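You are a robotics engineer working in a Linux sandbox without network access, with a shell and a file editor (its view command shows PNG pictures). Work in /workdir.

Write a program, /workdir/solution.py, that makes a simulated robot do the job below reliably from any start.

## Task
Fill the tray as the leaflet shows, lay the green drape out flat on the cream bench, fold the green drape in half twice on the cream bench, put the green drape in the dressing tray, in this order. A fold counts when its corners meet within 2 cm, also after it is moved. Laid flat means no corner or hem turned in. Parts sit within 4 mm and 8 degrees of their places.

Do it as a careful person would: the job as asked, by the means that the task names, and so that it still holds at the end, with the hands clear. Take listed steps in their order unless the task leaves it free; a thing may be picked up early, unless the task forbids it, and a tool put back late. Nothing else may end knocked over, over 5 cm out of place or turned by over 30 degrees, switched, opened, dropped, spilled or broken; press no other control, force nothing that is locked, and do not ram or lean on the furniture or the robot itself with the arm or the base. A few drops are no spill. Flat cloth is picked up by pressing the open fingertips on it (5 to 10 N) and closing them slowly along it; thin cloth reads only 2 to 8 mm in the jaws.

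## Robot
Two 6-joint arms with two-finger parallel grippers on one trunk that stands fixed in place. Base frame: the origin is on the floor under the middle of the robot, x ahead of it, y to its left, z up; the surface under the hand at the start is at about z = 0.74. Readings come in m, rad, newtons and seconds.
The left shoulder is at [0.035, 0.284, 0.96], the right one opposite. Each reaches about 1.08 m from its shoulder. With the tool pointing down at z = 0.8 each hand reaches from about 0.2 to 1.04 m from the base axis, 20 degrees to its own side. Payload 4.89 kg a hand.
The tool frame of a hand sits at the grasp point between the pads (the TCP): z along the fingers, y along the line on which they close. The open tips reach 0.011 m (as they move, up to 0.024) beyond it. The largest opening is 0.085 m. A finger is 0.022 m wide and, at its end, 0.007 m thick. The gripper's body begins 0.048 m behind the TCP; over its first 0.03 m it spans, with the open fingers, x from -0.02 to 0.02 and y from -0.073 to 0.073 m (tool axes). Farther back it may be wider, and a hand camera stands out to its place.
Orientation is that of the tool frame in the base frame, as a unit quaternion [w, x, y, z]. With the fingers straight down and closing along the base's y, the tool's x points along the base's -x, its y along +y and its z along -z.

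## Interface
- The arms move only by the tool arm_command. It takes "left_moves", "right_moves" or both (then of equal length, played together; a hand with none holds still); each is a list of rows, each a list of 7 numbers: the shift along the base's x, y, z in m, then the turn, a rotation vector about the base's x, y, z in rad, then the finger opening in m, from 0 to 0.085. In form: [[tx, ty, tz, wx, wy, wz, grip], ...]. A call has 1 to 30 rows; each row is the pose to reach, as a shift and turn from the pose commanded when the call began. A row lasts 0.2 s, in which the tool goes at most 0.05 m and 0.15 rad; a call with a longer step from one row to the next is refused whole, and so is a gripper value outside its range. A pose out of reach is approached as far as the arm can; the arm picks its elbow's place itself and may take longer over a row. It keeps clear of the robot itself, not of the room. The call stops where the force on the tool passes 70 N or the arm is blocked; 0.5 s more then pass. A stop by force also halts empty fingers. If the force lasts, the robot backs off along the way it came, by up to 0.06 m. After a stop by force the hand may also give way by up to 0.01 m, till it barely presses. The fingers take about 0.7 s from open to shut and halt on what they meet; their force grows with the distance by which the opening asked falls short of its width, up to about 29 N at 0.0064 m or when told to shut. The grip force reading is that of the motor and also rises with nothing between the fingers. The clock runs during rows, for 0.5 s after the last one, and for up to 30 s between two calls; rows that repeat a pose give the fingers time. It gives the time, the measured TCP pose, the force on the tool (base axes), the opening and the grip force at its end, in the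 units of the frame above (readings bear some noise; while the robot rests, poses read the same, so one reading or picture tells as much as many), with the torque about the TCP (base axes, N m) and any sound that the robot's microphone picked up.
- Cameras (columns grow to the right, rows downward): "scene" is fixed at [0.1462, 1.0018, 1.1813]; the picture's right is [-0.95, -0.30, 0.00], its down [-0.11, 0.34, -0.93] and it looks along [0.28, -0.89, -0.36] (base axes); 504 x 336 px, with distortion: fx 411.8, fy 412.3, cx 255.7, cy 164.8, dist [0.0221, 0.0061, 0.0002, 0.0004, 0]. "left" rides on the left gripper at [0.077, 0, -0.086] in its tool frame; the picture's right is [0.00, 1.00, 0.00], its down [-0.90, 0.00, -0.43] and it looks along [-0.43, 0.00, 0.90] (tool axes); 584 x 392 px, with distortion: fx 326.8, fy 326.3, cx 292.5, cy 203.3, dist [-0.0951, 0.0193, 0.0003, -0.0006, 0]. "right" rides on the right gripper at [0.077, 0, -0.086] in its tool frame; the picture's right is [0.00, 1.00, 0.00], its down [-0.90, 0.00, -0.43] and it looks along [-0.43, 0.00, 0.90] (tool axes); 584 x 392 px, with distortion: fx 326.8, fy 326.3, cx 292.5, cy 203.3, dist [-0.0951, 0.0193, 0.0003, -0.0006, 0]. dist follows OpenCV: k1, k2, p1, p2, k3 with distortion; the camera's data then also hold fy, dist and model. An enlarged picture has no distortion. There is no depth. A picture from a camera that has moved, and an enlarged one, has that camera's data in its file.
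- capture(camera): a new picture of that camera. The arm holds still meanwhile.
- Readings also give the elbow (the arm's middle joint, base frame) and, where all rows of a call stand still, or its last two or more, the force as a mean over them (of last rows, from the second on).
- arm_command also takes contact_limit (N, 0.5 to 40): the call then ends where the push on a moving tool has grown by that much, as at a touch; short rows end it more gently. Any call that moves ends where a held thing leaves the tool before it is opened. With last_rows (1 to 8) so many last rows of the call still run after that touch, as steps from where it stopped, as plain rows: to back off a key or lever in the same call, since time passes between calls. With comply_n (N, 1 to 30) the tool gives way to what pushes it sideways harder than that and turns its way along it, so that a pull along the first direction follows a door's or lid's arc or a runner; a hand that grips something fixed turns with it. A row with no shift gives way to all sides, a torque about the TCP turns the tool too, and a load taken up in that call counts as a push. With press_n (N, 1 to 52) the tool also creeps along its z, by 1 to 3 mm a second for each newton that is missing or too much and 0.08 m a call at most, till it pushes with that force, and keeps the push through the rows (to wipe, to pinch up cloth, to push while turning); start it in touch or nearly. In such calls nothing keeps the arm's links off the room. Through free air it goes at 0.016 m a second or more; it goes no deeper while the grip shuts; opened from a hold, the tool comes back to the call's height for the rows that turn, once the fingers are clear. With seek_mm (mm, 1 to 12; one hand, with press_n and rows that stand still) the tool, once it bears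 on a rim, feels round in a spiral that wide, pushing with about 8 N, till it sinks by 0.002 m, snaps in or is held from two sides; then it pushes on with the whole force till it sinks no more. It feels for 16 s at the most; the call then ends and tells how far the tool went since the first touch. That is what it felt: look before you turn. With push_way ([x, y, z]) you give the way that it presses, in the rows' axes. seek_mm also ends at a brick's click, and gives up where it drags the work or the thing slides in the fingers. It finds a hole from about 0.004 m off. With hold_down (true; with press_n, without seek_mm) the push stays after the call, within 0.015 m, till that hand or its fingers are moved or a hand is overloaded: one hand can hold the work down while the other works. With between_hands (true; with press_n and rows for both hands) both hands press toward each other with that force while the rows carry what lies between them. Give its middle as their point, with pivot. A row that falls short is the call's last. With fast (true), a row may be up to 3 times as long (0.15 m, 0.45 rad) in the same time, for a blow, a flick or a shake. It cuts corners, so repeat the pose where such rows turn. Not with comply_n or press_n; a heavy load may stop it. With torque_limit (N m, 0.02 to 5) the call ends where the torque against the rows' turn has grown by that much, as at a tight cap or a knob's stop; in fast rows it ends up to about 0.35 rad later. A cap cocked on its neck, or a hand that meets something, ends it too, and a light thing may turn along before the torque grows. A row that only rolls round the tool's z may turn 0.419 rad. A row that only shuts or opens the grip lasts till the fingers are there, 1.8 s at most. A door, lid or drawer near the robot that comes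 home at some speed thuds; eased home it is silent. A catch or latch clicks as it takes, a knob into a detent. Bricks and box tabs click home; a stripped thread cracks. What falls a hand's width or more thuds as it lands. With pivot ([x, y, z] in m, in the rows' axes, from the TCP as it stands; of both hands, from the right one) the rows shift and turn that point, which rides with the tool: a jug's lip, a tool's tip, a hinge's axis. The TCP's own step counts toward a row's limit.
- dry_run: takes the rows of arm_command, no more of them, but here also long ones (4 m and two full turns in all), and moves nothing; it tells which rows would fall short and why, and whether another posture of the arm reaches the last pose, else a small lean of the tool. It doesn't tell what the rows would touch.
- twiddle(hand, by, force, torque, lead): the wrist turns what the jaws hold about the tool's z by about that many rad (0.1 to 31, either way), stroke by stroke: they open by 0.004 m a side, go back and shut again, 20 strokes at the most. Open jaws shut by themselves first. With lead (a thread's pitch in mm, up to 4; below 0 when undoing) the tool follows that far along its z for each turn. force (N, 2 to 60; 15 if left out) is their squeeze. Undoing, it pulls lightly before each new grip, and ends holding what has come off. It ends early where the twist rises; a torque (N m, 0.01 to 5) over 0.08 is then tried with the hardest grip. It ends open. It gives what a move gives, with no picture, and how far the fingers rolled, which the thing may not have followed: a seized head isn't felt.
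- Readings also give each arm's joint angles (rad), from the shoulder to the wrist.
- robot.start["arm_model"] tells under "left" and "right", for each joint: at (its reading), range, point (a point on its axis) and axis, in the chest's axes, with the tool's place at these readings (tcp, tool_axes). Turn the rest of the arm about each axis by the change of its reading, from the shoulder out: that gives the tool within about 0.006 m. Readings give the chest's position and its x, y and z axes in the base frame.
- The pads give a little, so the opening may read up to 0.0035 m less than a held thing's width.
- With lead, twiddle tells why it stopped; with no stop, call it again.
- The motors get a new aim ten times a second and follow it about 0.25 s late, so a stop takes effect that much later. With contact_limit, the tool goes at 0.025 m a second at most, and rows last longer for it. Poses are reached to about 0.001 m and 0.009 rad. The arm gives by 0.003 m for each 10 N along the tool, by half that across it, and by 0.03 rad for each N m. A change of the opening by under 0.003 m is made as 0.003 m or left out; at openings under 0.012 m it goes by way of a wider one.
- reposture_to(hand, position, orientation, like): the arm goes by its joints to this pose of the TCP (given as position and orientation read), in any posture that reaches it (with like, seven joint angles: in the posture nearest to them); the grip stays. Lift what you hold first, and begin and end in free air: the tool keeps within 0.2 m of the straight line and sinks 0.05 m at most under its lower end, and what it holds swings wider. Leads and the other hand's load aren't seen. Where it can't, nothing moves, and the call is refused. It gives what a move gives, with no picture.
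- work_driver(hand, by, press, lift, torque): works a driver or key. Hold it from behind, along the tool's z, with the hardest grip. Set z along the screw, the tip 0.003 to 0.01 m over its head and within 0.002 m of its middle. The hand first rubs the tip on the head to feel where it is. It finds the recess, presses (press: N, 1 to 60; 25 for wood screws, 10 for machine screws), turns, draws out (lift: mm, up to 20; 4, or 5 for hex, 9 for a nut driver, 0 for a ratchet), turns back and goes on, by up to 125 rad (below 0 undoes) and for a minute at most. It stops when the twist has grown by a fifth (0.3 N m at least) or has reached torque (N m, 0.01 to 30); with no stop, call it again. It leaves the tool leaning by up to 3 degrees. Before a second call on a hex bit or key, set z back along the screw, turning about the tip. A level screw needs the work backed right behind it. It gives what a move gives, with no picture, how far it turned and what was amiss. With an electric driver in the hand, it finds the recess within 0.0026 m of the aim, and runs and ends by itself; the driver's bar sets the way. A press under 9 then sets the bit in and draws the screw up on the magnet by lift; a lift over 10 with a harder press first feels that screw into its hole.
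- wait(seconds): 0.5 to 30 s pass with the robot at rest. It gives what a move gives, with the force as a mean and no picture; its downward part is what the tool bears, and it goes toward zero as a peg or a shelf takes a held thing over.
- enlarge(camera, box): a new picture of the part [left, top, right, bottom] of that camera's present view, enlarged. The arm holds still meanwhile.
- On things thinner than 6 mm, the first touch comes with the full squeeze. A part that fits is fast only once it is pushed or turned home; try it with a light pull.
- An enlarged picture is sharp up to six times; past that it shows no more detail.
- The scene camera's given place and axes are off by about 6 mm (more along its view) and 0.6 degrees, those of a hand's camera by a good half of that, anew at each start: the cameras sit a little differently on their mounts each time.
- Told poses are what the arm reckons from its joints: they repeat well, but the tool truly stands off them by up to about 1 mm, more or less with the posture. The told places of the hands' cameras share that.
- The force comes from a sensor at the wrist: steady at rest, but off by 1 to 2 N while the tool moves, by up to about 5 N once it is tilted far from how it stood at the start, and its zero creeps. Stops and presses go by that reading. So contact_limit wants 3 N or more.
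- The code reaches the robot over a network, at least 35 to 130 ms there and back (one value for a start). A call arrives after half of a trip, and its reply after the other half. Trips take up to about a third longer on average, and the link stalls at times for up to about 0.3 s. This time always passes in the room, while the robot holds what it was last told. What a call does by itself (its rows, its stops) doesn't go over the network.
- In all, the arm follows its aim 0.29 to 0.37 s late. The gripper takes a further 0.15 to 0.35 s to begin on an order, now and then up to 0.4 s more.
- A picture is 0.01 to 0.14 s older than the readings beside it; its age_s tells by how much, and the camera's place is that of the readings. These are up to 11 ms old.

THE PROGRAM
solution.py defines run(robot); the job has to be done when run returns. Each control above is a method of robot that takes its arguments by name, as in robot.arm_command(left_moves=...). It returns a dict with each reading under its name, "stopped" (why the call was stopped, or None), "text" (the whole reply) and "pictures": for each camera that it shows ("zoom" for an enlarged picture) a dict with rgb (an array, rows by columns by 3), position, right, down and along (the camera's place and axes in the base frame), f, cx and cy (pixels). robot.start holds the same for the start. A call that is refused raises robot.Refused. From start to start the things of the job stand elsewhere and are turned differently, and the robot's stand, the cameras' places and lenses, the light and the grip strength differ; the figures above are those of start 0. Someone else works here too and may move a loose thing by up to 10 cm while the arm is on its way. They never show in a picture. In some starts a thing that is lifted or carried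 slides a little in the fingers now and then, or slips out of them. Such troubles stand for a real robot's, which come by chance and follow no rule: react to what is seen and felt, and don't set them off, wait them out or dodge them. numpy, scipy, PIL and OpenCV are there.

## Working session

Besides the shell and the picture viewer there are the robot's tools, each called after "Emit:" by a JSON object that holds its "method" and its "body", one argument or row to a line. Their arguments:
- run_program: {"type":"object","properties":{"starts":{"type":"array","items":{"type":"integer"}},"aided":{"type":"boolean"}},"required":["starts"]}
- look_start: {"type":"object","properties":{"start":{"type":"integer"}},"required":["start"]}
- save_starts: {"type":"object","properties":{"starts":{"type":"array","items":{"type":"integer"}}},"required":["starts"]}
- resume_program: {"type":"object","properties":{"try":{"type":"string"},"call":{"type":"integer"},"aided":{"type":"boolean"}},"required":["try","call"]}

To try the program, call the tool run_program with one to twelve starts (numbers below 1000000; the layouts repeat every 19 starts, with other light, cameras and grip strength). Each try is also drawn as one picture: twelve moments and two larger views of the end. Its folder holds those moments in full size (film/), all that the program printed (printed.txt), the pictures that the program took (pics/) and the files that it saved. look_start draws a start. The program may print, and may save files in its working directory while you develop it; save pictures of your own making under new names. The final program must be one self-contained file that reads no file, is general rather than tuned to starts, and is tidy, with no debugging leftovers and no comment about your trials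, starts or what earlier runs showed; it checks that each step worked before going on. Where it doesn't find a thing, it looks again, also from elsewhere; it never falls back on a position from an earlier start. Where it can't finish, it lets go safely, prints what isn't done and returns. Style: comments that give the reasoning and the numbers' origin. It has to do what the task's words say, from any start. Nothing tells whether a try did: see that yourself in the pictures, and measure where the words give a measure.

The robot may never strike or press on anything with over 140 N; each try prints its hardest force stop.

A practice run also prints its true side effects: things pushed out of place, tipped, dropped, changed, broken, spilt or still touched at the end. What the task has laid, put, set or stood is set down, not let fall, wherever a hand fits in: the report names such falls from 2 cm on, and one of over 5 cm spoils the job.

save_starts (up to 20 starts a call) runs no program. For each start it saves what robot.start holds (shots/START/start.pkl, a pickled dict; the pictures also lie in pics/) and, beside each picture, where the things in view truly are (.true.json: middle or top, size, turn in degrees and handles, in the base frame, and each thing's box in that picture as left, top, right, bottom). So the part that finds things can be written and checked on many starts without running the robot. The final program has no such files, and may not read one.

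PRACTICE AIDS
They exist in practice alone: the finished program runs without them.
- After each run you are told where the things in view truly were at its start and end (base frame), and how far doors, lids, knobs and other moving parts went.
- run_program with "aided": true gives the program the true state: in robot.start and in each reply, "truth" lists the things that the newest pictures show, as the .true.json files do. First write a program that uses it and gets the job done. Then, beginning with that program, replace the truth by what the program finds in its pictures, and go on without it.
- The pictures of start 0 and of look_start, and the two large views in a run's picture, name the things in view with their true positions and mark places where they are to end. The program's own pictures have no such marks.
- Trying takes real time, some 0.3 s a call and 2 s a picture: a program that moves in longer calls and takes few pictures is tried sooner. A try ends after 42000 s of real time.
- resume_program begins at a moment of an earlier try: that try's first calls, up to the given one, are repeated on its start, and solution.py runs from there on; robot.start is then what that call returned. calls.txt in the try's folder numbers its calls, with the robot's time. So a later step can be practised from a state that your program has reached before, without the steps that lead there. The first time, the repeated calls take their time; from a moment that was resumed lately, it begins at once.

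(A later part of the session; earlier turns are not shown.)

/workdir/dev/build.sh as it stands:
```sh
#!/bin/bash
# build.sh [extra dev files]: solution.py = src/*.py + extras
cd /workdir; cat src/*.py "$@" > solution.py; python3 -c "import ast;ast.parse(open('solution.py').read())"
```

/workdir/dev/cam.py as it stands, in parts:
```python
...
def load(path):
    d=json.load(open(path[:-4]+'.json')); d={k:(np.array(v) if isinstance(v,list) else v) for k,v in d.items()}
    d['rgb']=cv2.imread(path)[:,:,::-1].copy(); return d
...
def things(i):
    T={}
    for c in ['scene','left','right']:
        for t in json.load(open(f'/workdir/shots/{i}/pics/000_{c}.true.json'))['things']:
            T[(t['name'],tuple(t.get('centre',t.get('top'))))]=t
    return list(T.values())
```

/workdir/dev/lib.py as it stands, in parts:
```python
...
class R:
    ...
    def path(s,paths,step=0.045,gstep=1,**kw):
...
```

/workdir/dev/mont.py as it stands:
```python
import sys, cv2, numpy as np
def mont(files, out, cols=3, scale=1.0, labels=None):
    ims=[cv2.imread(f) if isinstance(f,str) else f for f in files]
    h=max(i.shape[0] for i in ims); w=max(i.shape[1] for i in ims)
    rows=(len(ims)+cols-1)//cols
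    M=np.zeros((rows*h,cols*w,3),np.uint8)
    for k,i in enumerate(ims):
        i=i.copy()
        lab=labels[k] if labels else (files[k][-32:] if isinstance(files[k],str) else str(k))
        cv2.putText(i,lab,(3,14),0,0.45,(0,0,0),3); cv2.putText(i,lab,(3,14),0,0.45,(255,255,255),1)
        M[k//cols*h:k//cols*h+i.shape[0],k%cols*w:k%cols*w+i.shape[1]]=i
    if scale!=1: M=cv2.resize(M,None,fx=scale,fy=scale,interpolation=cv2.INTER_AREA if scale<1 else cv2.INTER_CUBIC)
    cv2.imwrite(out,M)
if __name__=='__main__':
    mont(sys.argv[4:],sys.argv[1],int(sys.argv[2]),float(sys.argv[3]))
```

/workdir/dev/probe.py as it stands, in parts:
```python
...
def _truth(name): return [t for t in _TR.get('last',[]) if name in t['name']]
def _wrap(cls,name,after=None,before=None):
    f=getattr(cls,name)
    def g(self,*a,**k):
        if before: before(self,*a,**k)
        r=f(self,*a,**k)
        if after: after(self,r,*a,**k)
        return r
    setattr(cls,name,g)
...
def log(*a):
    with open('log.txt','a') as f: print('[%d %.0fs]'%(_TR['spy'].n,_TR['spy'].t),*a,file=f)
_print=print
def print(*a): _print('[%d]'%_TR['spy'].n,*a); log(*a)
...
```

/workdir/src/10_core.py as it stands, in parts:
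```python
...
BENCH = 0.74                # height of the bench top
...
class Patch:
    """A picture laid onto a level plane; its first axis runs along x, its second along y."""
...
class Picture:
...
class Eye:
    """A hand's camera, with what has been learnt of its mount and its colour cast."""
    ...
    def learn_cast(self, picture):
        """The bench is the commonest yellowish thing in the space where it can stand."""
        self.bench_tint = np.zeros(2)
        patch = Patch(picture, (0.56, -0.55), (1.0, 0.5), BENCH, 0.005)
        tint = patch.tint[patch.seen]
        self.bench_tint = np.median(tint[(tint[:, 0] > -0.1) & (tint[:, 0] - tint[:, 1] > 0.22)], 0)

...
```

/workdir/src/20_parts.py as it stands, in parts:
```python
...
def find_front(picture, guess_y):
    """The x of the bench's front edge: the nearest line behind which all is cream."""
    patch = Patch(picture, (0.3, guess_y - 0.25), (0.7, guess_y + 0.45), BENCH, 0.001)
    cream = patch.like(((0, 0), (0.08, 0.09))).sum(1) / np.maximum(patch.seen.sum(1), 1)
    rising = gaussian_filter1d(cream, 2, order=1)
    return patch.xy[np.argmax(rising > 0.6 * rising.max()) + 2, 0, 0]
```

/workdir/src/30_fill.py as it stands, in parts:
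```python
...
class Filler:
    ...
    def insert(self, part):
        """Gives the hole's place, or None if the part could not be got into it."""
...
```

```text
                 ~~~^^^^^^^^^^^^^^^^^^^^^^^^^^^^^^^^^^^^^^^^^^^^^^^^^^^^^^^^^^^^^^^^^^^^^^^^^^^^^^^^^^^^^^^^^^^^^^^^^^^^^^^^^^^^^^^^^^^^^^^^^^^^^^^^^^^^^^^^^^^^^^^^^^^^^^^^^^^^^^^^^
  File "solution.py", line 679, in log
    with open('log.txt','a') as f: print('[%d %.0fs]'%(_TR['spy'].n,_TR['spy'].t),*a,file=f)
                                   ~~~~~^^^^^^^^^^^^^^^^^^^^^^^^^^^^^^^^^^^^^^^^^^^^^^^^^^^^
TypeError: print() got an unexpected keyword argument 'file'

During handling of the above exception, another exception occurred:

Traceback (most recent call last):
  File "solution.py", line 685, in run
    finally: print('END t',_TR['spy'].t,'real',int(_time.time()-_T0))
             ~~~~~^^^^^^^^^^^^^^^^^^^^^^^^^^^^^^^^^^^^^^^^^^^^^^^^^^^
  File "solution.py", line 681, in print
    def print(*a): _print('[%d]'%_TR['spy'].n,*a); log(*a)
                                                   ~~~^^^^
  File "solution.py", line 679, in log
    with open('log.txt','a') as f: print('[%d %.0fs]'%(_TR['spy'].n,_TR['spy'].t),*a,file=f)
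                                   ~~~~~^^^^^^^^^^^^^^^^^^^^^^^^^^^^^^^^^^^^^^^^^^^^^^^^^^^^
TypeError: print() got an unexpected keyword argument 'file'

start 30: the program crashed; ended at 17 s after 11 calls; force stops 0; side effects: none; picture: runs/025_start30/film.png
truly, at the start (base frame, m): steel gallipot middle [0.431, -0.102, 0.76], turned 106.0 degrees; steel gallipot middle [0.43, -0.22, 0.76], turned -153.0 degrees; small iodine vial middle [0.491, -0.577, 0.779], turned 115.0 degrees; small spirit vial middle [0.488, 0.016, 0.779], turned 5.0 degrees; capped suture tube middle [0.44, -0.325, 0.778], turned 85.0 degrees; green drape middle [0.611, 0.233, 0.762], its own corners [[0.576, 0.243, 0.741], [0.536, 0.129, 0.741], [0.673, 0.24, 0.741], [0.669, 0.36, 0.746]], 25% lying open; cream bench top [0.723, -0.079, 0.74], turned -90.0 degrees; dressing tray top [0.623, -0.264, 0.744], turned -90.0 degrees; dressing tray middle [0.623, -0.324, 0.751], turned -90.0 degrees; leaflet middle [0.919, -0.354, 0.873], turned -94.0 degrees
truly, at the end (base frame, m): steel gallipot middle [0.431, -0.102, 0.76], turned 106.0 degrees; steel gallipot middle [0.43, -0.22, 0.76], turned -153.0 degrees; small iodine vial middle [0.491, -0.577, 0.779], turned 115.0 degrees; small spirit vial middle [0.488, 0.016, 0.779], turned 5.0 degrees; capped suture tube middle [0.44, -0.325, 0.778], turned 85.0 degrees; green drape middle [0.611, 0.233, 0.762], its own corners [[0.576, 0.243, 0.741], [0.536, 0.129, 0.741], [0.673, 0.24, 0.741], [0.669, 0.36, 0.746]], 25% lying open; cream bench top [0.723, -0.079, 0.74], turned -90.0 degrees; dressing tray top [0.623, -0.264, 0.744], turned -90.0 degrees; folded teal scrub top middle [0.578, 0.756, 0.769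], turned -89.0 degrees; folded teal scrub top middle [0.574, 0.746, 0.749], turned -91.0 degrees; dressing tray middle [0.623, -0.324, 0.751], turned -90.0 degrees
[11] END t 17.2 real 34
Traceback (most recent call last):
  File "solution.py", line 684, in run
    try: _run(_Spy(robot))
         ~~~~^^^^^^^^^^^^^
  File "solution.py", line 644, in run
    persist(bench.get_bearings, 3)
    ~~~~~~~^^^^^^^^^^^^^^^^^^^^^^^
  File "solution.py", line 636, in persist
    return step(*args)
  File "solution.py", line 663, in g
    if after: after(self,r,*a,**k)
              ~~~~~^^^^^^^^^^^^^^^
  File "solution.py", line 689, in _a
    def _a(s,r): log('tray',s.tray.middle.round(4),round(s.tray.yaw,2),'front',round(s.front,3),'mount',np.degrees(s.eyes['right'].mount[:3]).round(2),mm(s.eyes['right'].mount[3:]))
                 ~~~^^^^^^^^^^^^^^^^^^^^^^^^^^^^^^^^^^^^^^^^^^^^^^^^^^^^^^^^^^^^^^^^^^^^^^^^^^^^^^^^^^^^^^^^^^^^^^^^^^^^^^^^^^^^^^^^^^^^^^^^^^^^^^^^^^^^^^^^^^^^^^^^^^^^^^^^^^^^^^^^^
  File "solution.py", line 679, in log
    with open('log.txt','a') as f: print('[%d %.0fs]'%(_TR['spy'].n,_TR['spy'].t),*a,file=f)
                                   ~~~~~^^^^^^^^^^^^^^^^^^^^^^^^^^^^^^^^^^^^^^^^^^^^^^^^^^^^
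TypeError: print() got an unexpected keyword argument 'file'

During handling of the above exception, another exception occurred:

Traceback (most recent call last):
  File "solution.py", line 685, in run
    finally: print('END t',_TR['spy'].t,'real',int(_time.time()-_T0))
             ~~~~~^^^^^^^^^^^^^^^^^^^^^^^^^^^^^^^^^^^^^^^^^^^^^^^^^^^
  File "solution.py", line 681, in print
    def print(*a): _print('[%d]'%_TR['spy'].n,*a); log(*a)
                                                   ~~~^^^^
  File "solution.py", line 679, in log
    with open('log.txt','a') as f: print('[%d %.0fs]'%(_TR['spy'].n,_TR['spy'].t),*a,file=f)
                                   ~~~~~^^^^^^^^^^^^^^^^^^^^^^^^^^^^^^^^^^^^^^^^^^^^^^^^^^^^
TypeError: print() got an unexpected keyword argument 'file'

start 31: the program crashed; ended at 17 s after 11 calls; force stops 0; side effects: none; picture: runs/025_start31/film.png
truly, at the start (base frame, m): steel gallipot middle [0.572, 0.138, 0.76], turned -59.0 degrees; steel gallipot middle [0.498, -0.043, 0.76], turned -148.0 degrees; small iodine vial middle [0.508, -0.358, 0.779], turned -26.0 degrees; small spirit vial middle [0.541, -0.259, 0.779], turned 47.0 degrees; capped suture tube middle [0.535, -0.203, 0.778], turned 141.0 degrees; green drape middle [0.768, 0.276, 0.759], its own corners [[0.731, 0.294, 0.741], [0.702, 0.167, 0.741], [0.809, 0.306, 0.741], [0.783, 0.422, 0.743]], 25% lying open; cream bench top [0.823, 0.021, 0.74], turned -90.0 degrees; dressing tray top [0.723, -0.164, 0.744], turned -90.0 degrees; dressing tray middle [0.723, -0.224, 0.751], turned -90.0 degrees
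truly, at the end (base frame, m): steel gallipot middle [0.572, 0.138, 0.76], turned -59.0 degrees; steel gallipot middle [0.498, -0.043, 0.76], turned -148.0 degrees; small iodine vial middle [0.508, -0.358, 0.779], turned -26.0 degrees; small spirit vial middle [0.541, -0.259, 0.779], turned 47.0 degrees; capped suture tube middle [0.535, -0.203, 0.778], turned 141.0 degrees; green drape middle [0.768, 0.276, 0.759], its own corners [[0.731, 0.294, 0.741], [0.702, 0.167, 0.741], [0.809, 0.306, 0.741], [0.783, 0.422, 0.743]], 25% lying open; cream bench top [0.823, 0.021, 0.74], turned -90.0 degrees; dressing tray top [0.723, -0.164, 0.744], turned -90.0 degrees; dressing tray middle [0.723, -0.224, 0.751], turned -90.0 degrees; folded teal scrub top middle [0.678, 0.856, 0.769], turned -89.0 degrees
[11] END t 16.7 real 32
Traceback (most recent call last):
  File "solution.py", line 684, in run
    try: _run(_Spy(robot))
         ~~~~^^^^^^^^^^^^^
  File "solution.py", line 644, in run
    persist(bench.get_bearings, 3)
    ~~~~~~~^^^^^^^^^^^^^^^^^^^^^^^
  File "solution.py", line 636, in persist
    return step(*args)
  File "solution.py", line 663, in g
    if after: after(self,r,*a,**k)
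              ~~~~~^^^^^^^^^^^^^^^
  File "solution.py", line 689, in _a
    def _a(s,r): log('tray',s.tray.middle.round(4),round(s.tray.yaw,2),'front',round(s.front,3),'mount',np.degrees(s.eyes['right'].mount[:3]).round(2),mm(s.eyes['right'].mount[3:]))
                 ~~~^^^^^^^^^^^^^^^^^^^^^^^^^^^^^^^^^^^^^^^^^^^^^^^^^^^^^^^^^^^^^^^^^^^^^^^^^^^^^^^^^^^^^^^^^^^^^^^^^^^^^^^^^^^^^^^^^^^^^^^^^^^^^^^^^^^^^^^^^^^^^^^^^^^^^^^^^^^^^^^^^
  File "solution.py", line 679, in log
    with open('log.txt','a') as f: print('[%d %.0fs]'%(_TR['spy'].n,_TR['spy'].t),*a,file=f)
                                   ~~~~~^^^^^^^^^^^^^^^^^^^^^^^^^^^^^^^^^^^^^^^^^^^^^^^^^^^^
TypeError: print() got an unexpected keyword argument 'file'

During handling of the above exception, another exception occurred:

Traceback (most recent call last):
  File "solution.py", line 685, in run
    finally: print('END t',_TR['spy'].t,'real',int(_time.time()-_T0))
             ~~~~~^^^^^^^^^^^^^^^^^^^^^^^^^^^^^^^^^^^^^^^^^^^^^^^^^^^
  File "solution.py", line 681, in print
    def print(*a): _print('[%d]'%_TR['spy'].n,*a); log(*a)
                                                   ~~~^^^^
  File "solution.py", line 679, in log
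    with open('log.txt','a') as f: print('[%d %.0fs]'%(_TR['spy'].n,_TR['spy'].t),*a,file=f)
                                   ~~~~~^^^^^^^^^^^^^^^^^^^^^^^^^^^^^^^^^^^^^^^^^^^^^^^^^^^^
TypeError: print() got an unexpected keyword argument 'file'

start 32: the program crashed; ended at 17 s after 11 calls; force stops 0; side effects: none; picture: runs/025_start32/film.png
truly, at the start (base frame, m): steel gallipot middle [0.59, 0.136, 0.76], turned -71.0 degrees; steel gallipot middle [0.524, -0.213, 0.76], turned -111.0 degrees; small iodine vial middle [0.541, -0.072, 0.779], turned 180.0 degrees; small spirit vial middle [0.606, -0.468, 0.779], turned 3.0 degrees; capped suture tube middle [0.52, -0.414, 0.778], turned 144.0 degrees; green drape middle [0.741, 0.296, 0.759], its own corners [[0.703, 0.31, 0.741], [0.649, 0.202, 0.741], [0.809, 0.31, 0.741], [0.792, 0.441, 0.741]], 25% lying open; cream bench top [0.823, 0.021, 0.74], turned -90.0 degrees; dressing tray top [0.723, -0.164, 0.744], turned -90.0 degrees; dressing tray middle [0.723, -0.224, 0.751], turned -90.0 degrees
truly, at the end (base frame, m): steel gallipot middle [0.59, 0.136, 0.76], turned -71.0 degrees; steel gallipot middle [0.524, -0.213, 0.76], turned -111.0 degrees; small iodine vial middle [0.541, -0.072, 0.779], turned 180.0 degrees; small spirit vial middle [0.606, -0.468, 0.779], turned 3.0 degrees; capped suture tube middle [0.52, -0.414, 0.778], turned 144.0 degrees; green drape middle [0.741, 0.296, 0.759], its own corners [[0.703, 0.31, 0.741], [0.649, 0.202, 0.741], [0.809, 0.31, 0.741], [0.792, 0.441, 0.741]], 25% lying open; cream bench top [0.823, 0.021, 0.74], turned -90.0 degrees; dressing tray top [0.723, -0.164, 0.744], turned -90.0 degrees; dressing tray middle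 [0.723, -0.224, 0.751], turned -90.0 degrees; folded teal scrub top middle [0.678, 0.856, 0.769], turned -89.0 degrees
[11] END t 16.6 real 33
Traceback (most recent call last):
  File "solution.py", line 684, in run
    try: _run(_Spy(robot))
         ~~~~^^^^^^^^^^^^^
  File "solution.py", line 644, in run
    persist(bench.get_bearings, 3)
    ~~~~~~~^^^^^^^^^^^^^^^^^^^^^^^
  File "solution.py", line 636, in persist
    return step(*args)
  File "solution.py", line 663, in g
    if after: after(self,r,*a,**k)
              ~~~~~^^^^^^^^^^^^^^^
  File "solution.py", line 689, in _a
    def _a(s,r): log('tray',s.tray.middle.round(4),round(s.tray.yaw,2),'front',round(s.front,3),'mount',np.degrees(s.eyes['right'].mount[:3]).round(2),mm(s.eyes['right'].mount[3:]))
                 ~~~^^^^^^^^^^^^^^^^^^^^^^^^^^^^^^^^^^^^^^^^^^^^^^^^^^^^^^^^^^^^^^^^^^^^^^^^^^^^^^^^^^^^^^^^^^^^^^^^^^^^^^^^^^^^^^^^^^^^^^^^^^^^^^^^^^^^^^^^^^^^^^^^^^^^^^^^^^^^^^^^^
  File "solution.py", line 679, in log
    with open('log.txt','a') as f: print('[%d %.0fs]'%(_TR['spy'].n,_TR['spy'].t),*a,file=f)
                                   ~~~~~^^^^^^^^^^^^^^^^^^^^^^^^^^^^^^^^^^^^^^^^^^^^^^^^^^^^
TypeError: print() got an unexpected keyword argument 'file'

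During handling of the above exception, another exception occurred:

Traceback (most recent call last):
  File "solution.py", line 685, in run
    finally: print('END t',_TR['spy'].t,'real',int(_time.time()-_T0))
             ~~~~~^^^^^^^^^^^^^^^^^^^^^^^^^^^^^^^^^^^^^^^^^^^^^^^^^^^
  File "solution.py", line 681, in print
    def print(*a): _print('[%d]'%_TR['spy'].n,*a); log(*a)
                                                   ~~~^^^^
  File "solution.py", line 679, in log
    with open('log.txt','a') as f: print('[%d %.0fs]'%(_TR['spy'].n,_TR['spy'].t),*a,file=f)
                                   ~~~~~^^^^^^^^^^^^^^^^^^^^^^^^^^^^^^^^^^^^^^^^^^^^^^^^^^^^
TypeError: print() got an unexpected keyword argument 'file'

start 33: the program crashed; ended at 18 s after 11 calls; force stops 0; side effects: none; picture: runs/025_start33/film.png
truly, at the start (base frame, m): steel gallipot middle [0.555, 0.014, 0.76], turned -87.0 degrees; steel gallipot middle [0.534, -0.113, 0.76], turned -171.0 degrees; small iodine vial middle [0.59, -0.22, 0.779], turned -134.0 degrees; small spirit vial middle [0.581, -0.381, 0.779], turned 108.0 degrees; capped suture tube middle [0.671, -0.559, 0.778], turned 95.0 degrees; green drape middle [0.774, 0.186, 0.759], its own corners [[0.744, 0.192, 0.741], [0.673, 0.105, 0.741], [0.831, 0.192, 0.741], [0.82, 0.318, 0.741]], 24% lying open; cream bench top [0.873, -0.079, 0.74], turned -90.0 degrees; dressing tray top [0.773, -0.264, 0.744], turned -90.0 degrees; dressing tray middle [0.773, -0.324, 0.751], turned -90.0 degrees
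truly, at the end (base frame, m): steel gallipot middle [0.555, 0.014, 0.76], turned -87.0 degrees; steel gallipot middle [0.534, -0.113, 0.76], turned -171.0 degrees; small iodine vial middle [0.59, -0.22, 0.779], turned -134.0 degrees; small spirit vial middle [0.581, -0.381, 0.779], turned 108.0 degrees; capped suture tube middle [0.671, -0.559, 0.778], turned 95.0 degrees; green drape middle [0.774, 0.186, 0.759], its own corners [[0.744, 0.192, 0.741], [0.673, 0.105, 0.741], [0.831, 0.192, 0.741], [0.82, 0.318, 0.741]], 24% lying open; cream bench top [0.873, -0.079, 0.74], turned -90.0 degrees; dressing tray top [0.773, -0.264, 0.744], turned -90.0 degrees; folded teal scrub top middle [0.728, 0.756, 0.769], turned -89.0 degrees; folded teal scrub top middle [0.724, 0.746, 0.749], turned -91.0 degrees; dressing tray middle [0.773, -0.324, 0.751], turned -90.0 degrees
[11] END t 17.5 real 34
Traceback (most recent call last):
  File "solution.py", line 684, in run
    try: _run(_Spy(robot))
         ~~~~^^^^^^^^^^^^^
  File "solution.py", line 644, in run
    persist(bench.get_bearings, 3)
    ~~~~~~~^^^^^^^^^^^^^^^^^^^^^^^
  File "solution.py", line 636, in persist
    return step(*args)
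  File "solution.py", line 663, in g
    if after: after(self,r,*a,**k)
              ~~~~~^^^^^^^^^^^^^^^
  File "solution.py", line 689, in _a
    def _a(s,r): log('tray',s.tray.middle.round(4),round(s.tray.yaw,2),'front',round(s.front,3),'mount',np.degrees(s.eyes['right'].mount[:3]).round(2),mm(s.eyes['right'].mount[3:]))
                 ~~~^^^^^^^^^^^^^^^^^^^^^^^^^^^^^^^^^^^^^^^^^^^^^^^^^^^^^^^^^^^^^^^^^^^^^^^^^^^^^^^^^^^^^^^^^^^^^^^^^^^^^^^^^^^^^^^^^^^^^^^^^^^^^^^^^^^^^^^^^^^^^^^^^^^^^^^^^^^^^^^^^
  File "solution.py", line 679, in log
    with open('log.txt','a') as f: print('[%d %.0fs]'%(_TR['spy'].n,_TR['spy'].t),*a,file=f)
                                   ~~~~~^^^^^^^^^^^^^^^^^^^^^^^^^^^^^^^^^^^^^^^^^^^^^^^^^^^^
TypeError: print() got an unexpected keyword argument 'file'

During handling of the above exception, another exception occurred:

Traceback (most recent call last):
  File "solution.py", line 685, in run
    finally: print('END t',_TR['spy'].t,'real',int(_time.time()-_T0))
             ~~~~~^^^^^^^^^^^^^^^^^^^^^^^^^^^^^^^^^^^^^^^^^^^^^^^^^^^
  File "solution.py", line 681, in print
    def print(*a): _print('[%d]'%_TR['spy'].n,*a); log(*a)
                                                   ~~~^^^^
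  File "solution.py", line 679, in log
    with open('log.txt','a') as f: print('[%d %.0fs]'%(_TR['spy'].n,_TR['spy'].t),*a,file=f)
                                   ~~~~~^^^^^^^^^^^^^^^^^^^^^^^^^^^^^^^^^^^^^^^^^^^^^^^^^^^^
TypeError: print() got an unexpected keyword argument 'file'

start 34: the program crashed; ended at 17 s after 11 calls; force stops 0; side effects: none; picture: runs/025_start34/film.png
truly, at the start (base frame, m): steel gallipot middle [0.661, 0.134, 0.76], turned 99.0 degrees; steel gallipot middle [0.571, 0.036, 0.76], turned -15.0 degrees; small iodine vial middle [0.643, -0.364, 0.779], turned -12.0 degrees; small spirit vial middle [0.548, -0.232, 0.779], turned -40.0 degrees; capped suture tube middle [0.521, -0.031, 0.778], turned -88.0 degrees; green drape middle [0.714, 0.385, 0.759], its own corners [[0.682, 0.391, 0.741], [0.645, 0.272, 0.741], [0.753, 0.401, 0.741], [0.783, 0.532, 0.75]], 25% lying open; cream bench top [0.873, 0.121, 0.74], turned -90.0 degrees; dressing tray top [0.773, -0.064, 0.744], turned -90.0 degrees; dressing tray middle [0.773, -0.124, 0.751], turned -90.0 degrees
truly, at the end (base frame, m): steel gallipot middle [0.661, 0.134, 0.76], turned 99.0 degrees; steel gallipot middle [0.571, 0.036, 0.76], turned -15.0 degrees; small iodine vial middle [0.643, -0.364, 0.779], turned -12.0 degrees; small spirit vial middle [0.548, -0.232, 0.779], turned -40.0 degrees; capped suture tube middle [0.521, -0.031, 0.778], turned -88.0 degrees; green drape middle [0.714, 0.385, 0.759], its own corners [[0.682, 0.391, 0.741], [0.645, 0.272, 0.741], [0.753, 0.401, 0.741], [0.783, 0.532, 0.75]], 25% lying open; cream bench top [0.873, 0.121, 0.74], turned -90.0 degrees; dressing tray top [0.773, -0.064, 0.744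], turned -90.0 degrees; dressing tray middle [0.773, -0.124, 0.751], turned -90.0 degrees
[11] END t 16.5 real 33
Traceback (most recent call last):
  File "solution.py", line 684, in run
    try: _run(_Spy(robot))
         ~~~~^^^^^^^^^^^^^
  File "solution.py", line 644, in run
    persist(bench.get_bearings, 3)
    ~~~~~~~^^^^^^^^^^^^^^^^^^^^^^^
  File "solution.py", line 636, in persist
    return step(*args)
  File "solution.py", line 663, in g
    if after: after(self,r,*a,**k)
              ~~~~~^^^^^^^^^^^^^^^
  File "solution.py", line 689, in _a
    def _a(s,r): log('tray',s.tray.middle.round(4),round(s.tray.yaw,2),'front',round(s.front,3),'mount',np.degrees(s.eyes['right'].mount[:3]).round(2),mm(s.eyes['right'].mount[3:]))
                 ~~~^^^^^^^^^^^^^^^^^^^^^^^^^^^^^^^^^^^^^^^^^^^^^^^^^^^^^^^^^^^^^^^^^^^^^^^^^^^^^^^^^^^^^^^^^^^^^^^^^^^^^^^^^^^^^^^^^^^^^^^^^^^^^^^^^^^^^^^^^^^^^^^^^^^^^^^^^^^^^^^^^
  File "solution.py", line 679, in log
    with open('log.txt','a') as f: print('[%d %.0fs]'%(_TR['spy'].n,_TR['spy'].t),*a,file=f)
                                   ~~~~~^^^^^^^^^^^^^^^^^^^^^^^^^^^^^^^^^^^^^^^^^^^^^^^^^^^^
TypeError: print() got an unexpected keyword argument 'file'

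During handling of the above exception, another exception occurred:

Traceback (most recent call last):
  File "solution.py", line 685, in run
    finally: print('END t',_TR['spy'].t,'real',int(_time.time()-_T0))
             ~~~~~^^^^^^^^^^^^^^^^^^^^^^^^^^^^^^^^^^^^^^^^^^^^^^^^^^^
  File "solution.py", line 681, in print
    def print(*a): _print('[%d]'%_TR['spy'].n,*a); log(*a)
                                                   ~~~^^^^
  File "solution.py", line 679, in log
    with open('log.txt','a') as f: print('[%d %.0fs]'%(_TR['spy'].n,_TR['spy'].t),*a,file=f)
                                   ~~~~~^^^^^^^^^^^^^^^^^^^^^^^^^^^^^^^^^^^^^^^^^^^^^^^^^^^^
TypeError: print() got an unexpected keyword argument 'file'
```

```bash
cd /workdir; python3 - <<'E'
s=open('dev/probe.py').read()
s=s.replace("""    with open('log.txt','a') as f: print(""","""    with open('log.txt','a') as f: _print(""")
s=s.replace("""def print(*a): _print('[%d]'%_TR['spy'].n,*a); log(*a)""","""def print(*a): log('>>',*a)""")
s=s.replace("""    finally: print('END t',""","""    except Exception as e:
        import traceback; log(traceback.format_exc()); _print('CRASH',repr(e)[:100])
    finally: log('END t',""")
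s=s.replace("""        if before: before(self,*a,**k)
""","""        if before: _safe(before,self,*a,**k)
""").replace("if after: after(self,r,*a,**k)","if after: _safe(after,self,r,*a,**k)").replace("def _wrap(","""def _safe(f,*a,**k):
    try: f(*a,**k)
    except Exception as e: log('probe error',repr(e))
def _wrap(""")
open('dev/probe.py','w').write(s)
E
dev/build.sh dev/probe.py
python3 - <<'E'
import sys; sys.path.insert(0,'/workdir/dev')
from cam import *
from mont import mont
import glob
ims=[];lab=[]
for s in (19,20,21,22,24,25,26,30,31,32,33,34):
    f=sorted(glob.glob(f'/workdir/runs/025_start{s}/pics/*_right.png')); im=cv2.imread(f[1])
    p=load(f[1]); ims.append(cv2.resize(im[130:392,150:500],None,fx=.7,fy=.7,interpolation=cv2.INTER_AREA)); lab.append(str(s))
mont(ims,'/workdir/out/a.png',6,1,lab)
E
```

```text
(no output)
```

View /workdir/out/a.png

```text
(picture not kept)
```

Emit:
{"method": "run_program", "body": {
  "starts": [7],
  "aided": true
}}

```text
start 7: the program ran to its end; ended at 95 s after 71 calls; force stops 0; side effects: none; picture: runs/026_start7/film.png
truly, at the start (base frame, m): steel gallipot middle [0.612, 0.103, 0.76], turned -48.0 degrees; steel gallipot middle [0.642, 0.018, 0.76], turned -84.0 degrees; small iodine vial middle [0.625, -0.15, 0.779], turned -102.0 degrees; small spirit vial middle [0.6, -0.312, 0.779], turned -147.0 degrees; capped suture tube middle [0.594, -0.23, 0.778], turned 150.0 degrees; green drape middle [0.828, 0.314, 0.758], its own corners [[0.8, 0.34, 0.741], [0.72, 0.244, 0.741], [0.877, 0.313, 0.741], [0.908, 0.449, 0.741]], 26% lying open; cream bench top [0.923, 0.071, 0.74], turned -90.0 degrees; dressing tray top [0.823, -0.114, 0.744], turned -90.0 degrees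; dressing tray middle [0.823, -0.174, 0.751], turned -90.0 degrees; leaflet middle [1.084, -0.264, 0.873], turned -89.0 degrees
truly, at the end (base frame, m): steel gallipot middle [0.612, 0.103, 0.76], turned -48.0 degrees; steel gallipot middle [0.815, -0.286, 0.764], turned -84.0 degrees; small iodine vial middle [0.625, -0.15, 0.779], turned -102.0 degrees; small spirit vial middle [0.6, -0.312, 0.779], turned -147.0 degrees; capped suture tube middle [0.594, -0.23, 0.778], turned 150.0 degrees; green drape middle [0.828, 0.314, 0.758], its own corners [[0.8, 0.34, 0.741], [0.72, 0.244, 0.741], [0.877, 0.313, 0.741], [0.908, 0.449, 0.741]], 26% lying open; cream bench top [0.923, 0.071, 0.74], turned -90.0 degrees; dressing tray top [0.823, -0.114, 0.744], turned -90.0 degrees; dressing tray middle [0.823, -0.174, 0.751], turned -90.0 degrees
```

```bash
cd /workdir; cat runs/026_start7/log.txt
```

```text
[11 17s] tray [ 0.8236 -0.1742] -0.31 front 0.616 mount [ 0.38 -0.16 -0.21] [2.4, 1.2, -1.4]
[17 28s] probe error TypeError("unsupported operand type(s) for -: 'list' and 'list'")
[21 35s] lowered 0.1 off [0.6, -0.0] vs tray [0.2, -0.1]
[25 39s] seated True ([-0.2, 0.3], 0.764, 0)
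[29 45s] >> Trying again: the second gallipot is not where it was
[33 52s] >> Trying again: the second gallipot is not where it was
[33 52s] >> gave up second gallipot
[39 59s] >> Trying again: the iodine vial is not to be seen
[45 66s] >> Trying again: the iodine vial is not to be seen
[45 66s] >> gave up iodine vial
[51 72s] >> Trying again: the spirit vial is not to be seen
[57 79s] >> Trying again: the spirit vial is not to be seen
[57 79s] >> gave up spirit vial
[63 85s] >> Trying again: the suture tube is not to be seen
[69 92s] >> Trying again: the suture tube is not to be seen
[69 92s] >> gave up suture tube
[71 95s] END t 95.2 real 191
```

```bash
cd /workdir; cat > dev/t7.py <<'E'
import sys,time,glob; sys.path.insert(0,'dev')
exec(open('src/10_core.py').read()+open('src/20_parts.py').read())
from cam import load,things
from mont import mont
ims=[]
for d in ['026_start7']+['025_start%d'%s for s in (19,20,21,22,24,25,26,30,31,32,33,34)]:
    s=int(d.split('start')[1]); c=np.array([t for t in things(s%19) if t['name']=='cream bench'][0]['top'][:2])
    f=[x for x in sorted(glob.glob(f'runs/{d}/pics/*_right.png'))]; eye=Eye(None,'right'); eye.learn_cast(Picture(eye,load(f[1]),.085)); sv=Picture(eye,load(f[5]),.085)
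    pa=Patch(sv,(c[0]-.45,c[1]-.5),(c[0]-.25,c[1]+.2),BENCH,.01)
    print(d,round(find_front(sv,c[1]-.245)-c[0]+.365,3),eye.bench_tint.round(2),'floor',np.median(pa.tint[:5],(0,1)).round(2),'bench',np.median(pa.tint[9:12],(0,1)).round(2))
    ims.append(sv.rgb[:200,:,::-1].astype(np.uint8))
mont(ims[:8],'out/a.png',4,.6)
E
rm out/a.png; python3 dev/t7.py
```

```text
026_start7 0.053 [ 0.11 -0.28] floor [-0.11  0.28] bench [-0.11  0.28]
025_start19 -0.005 [ 0.11 -0.27] floor [-0.06  0.24] bench [-0.01  0.04]
025_start20 -0.008 [ 0.07 -0.2 ] floor [-0.06  0.22] bench [-0.    0.01]
025_start21 -0.009 [ 0.04 -0.2 ] floor [-0.04  0.2 ] bench [-0.01  0.04]
025_start22 -0.009 [ 0.12 -0.25] floor [-0.07  0.22] bench [-0.01  0.02]
025_start24 0.031 [ 0.08 -0.22] floor [-0.08  0.22] bench [-0.08  0.22]
025_start25 -0.01 [ 0.09 -0.25] floor [-0.06  0.22] bench [-0.    0.03]
025_start26 0.054 [ 0.07 -0.19] floor [-0.07  0.19] bench [-0.07  0.19]
025_start30 -0.01 [ 0.13 -0.24] floor [-0.06  0.22] bench [-0.01  0.04]
025_start31 -0.01 [ 0.14 -0.32] floor [-0.06  0.22] bench [-0.    0.03]
025_start32 -0.008 [ 0.1  -0.29] floor [-0.06  0.24] bench [-0.01  0.04]
025_start33 -0.007 [ 0.1  -0.31] floor [-0.1   0.31] bench [-0.01  0.04]
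025_start34 0.015 [ 0.17 -0.29] floor [-0.17  0.29] bench [-0.17  0.29]
```

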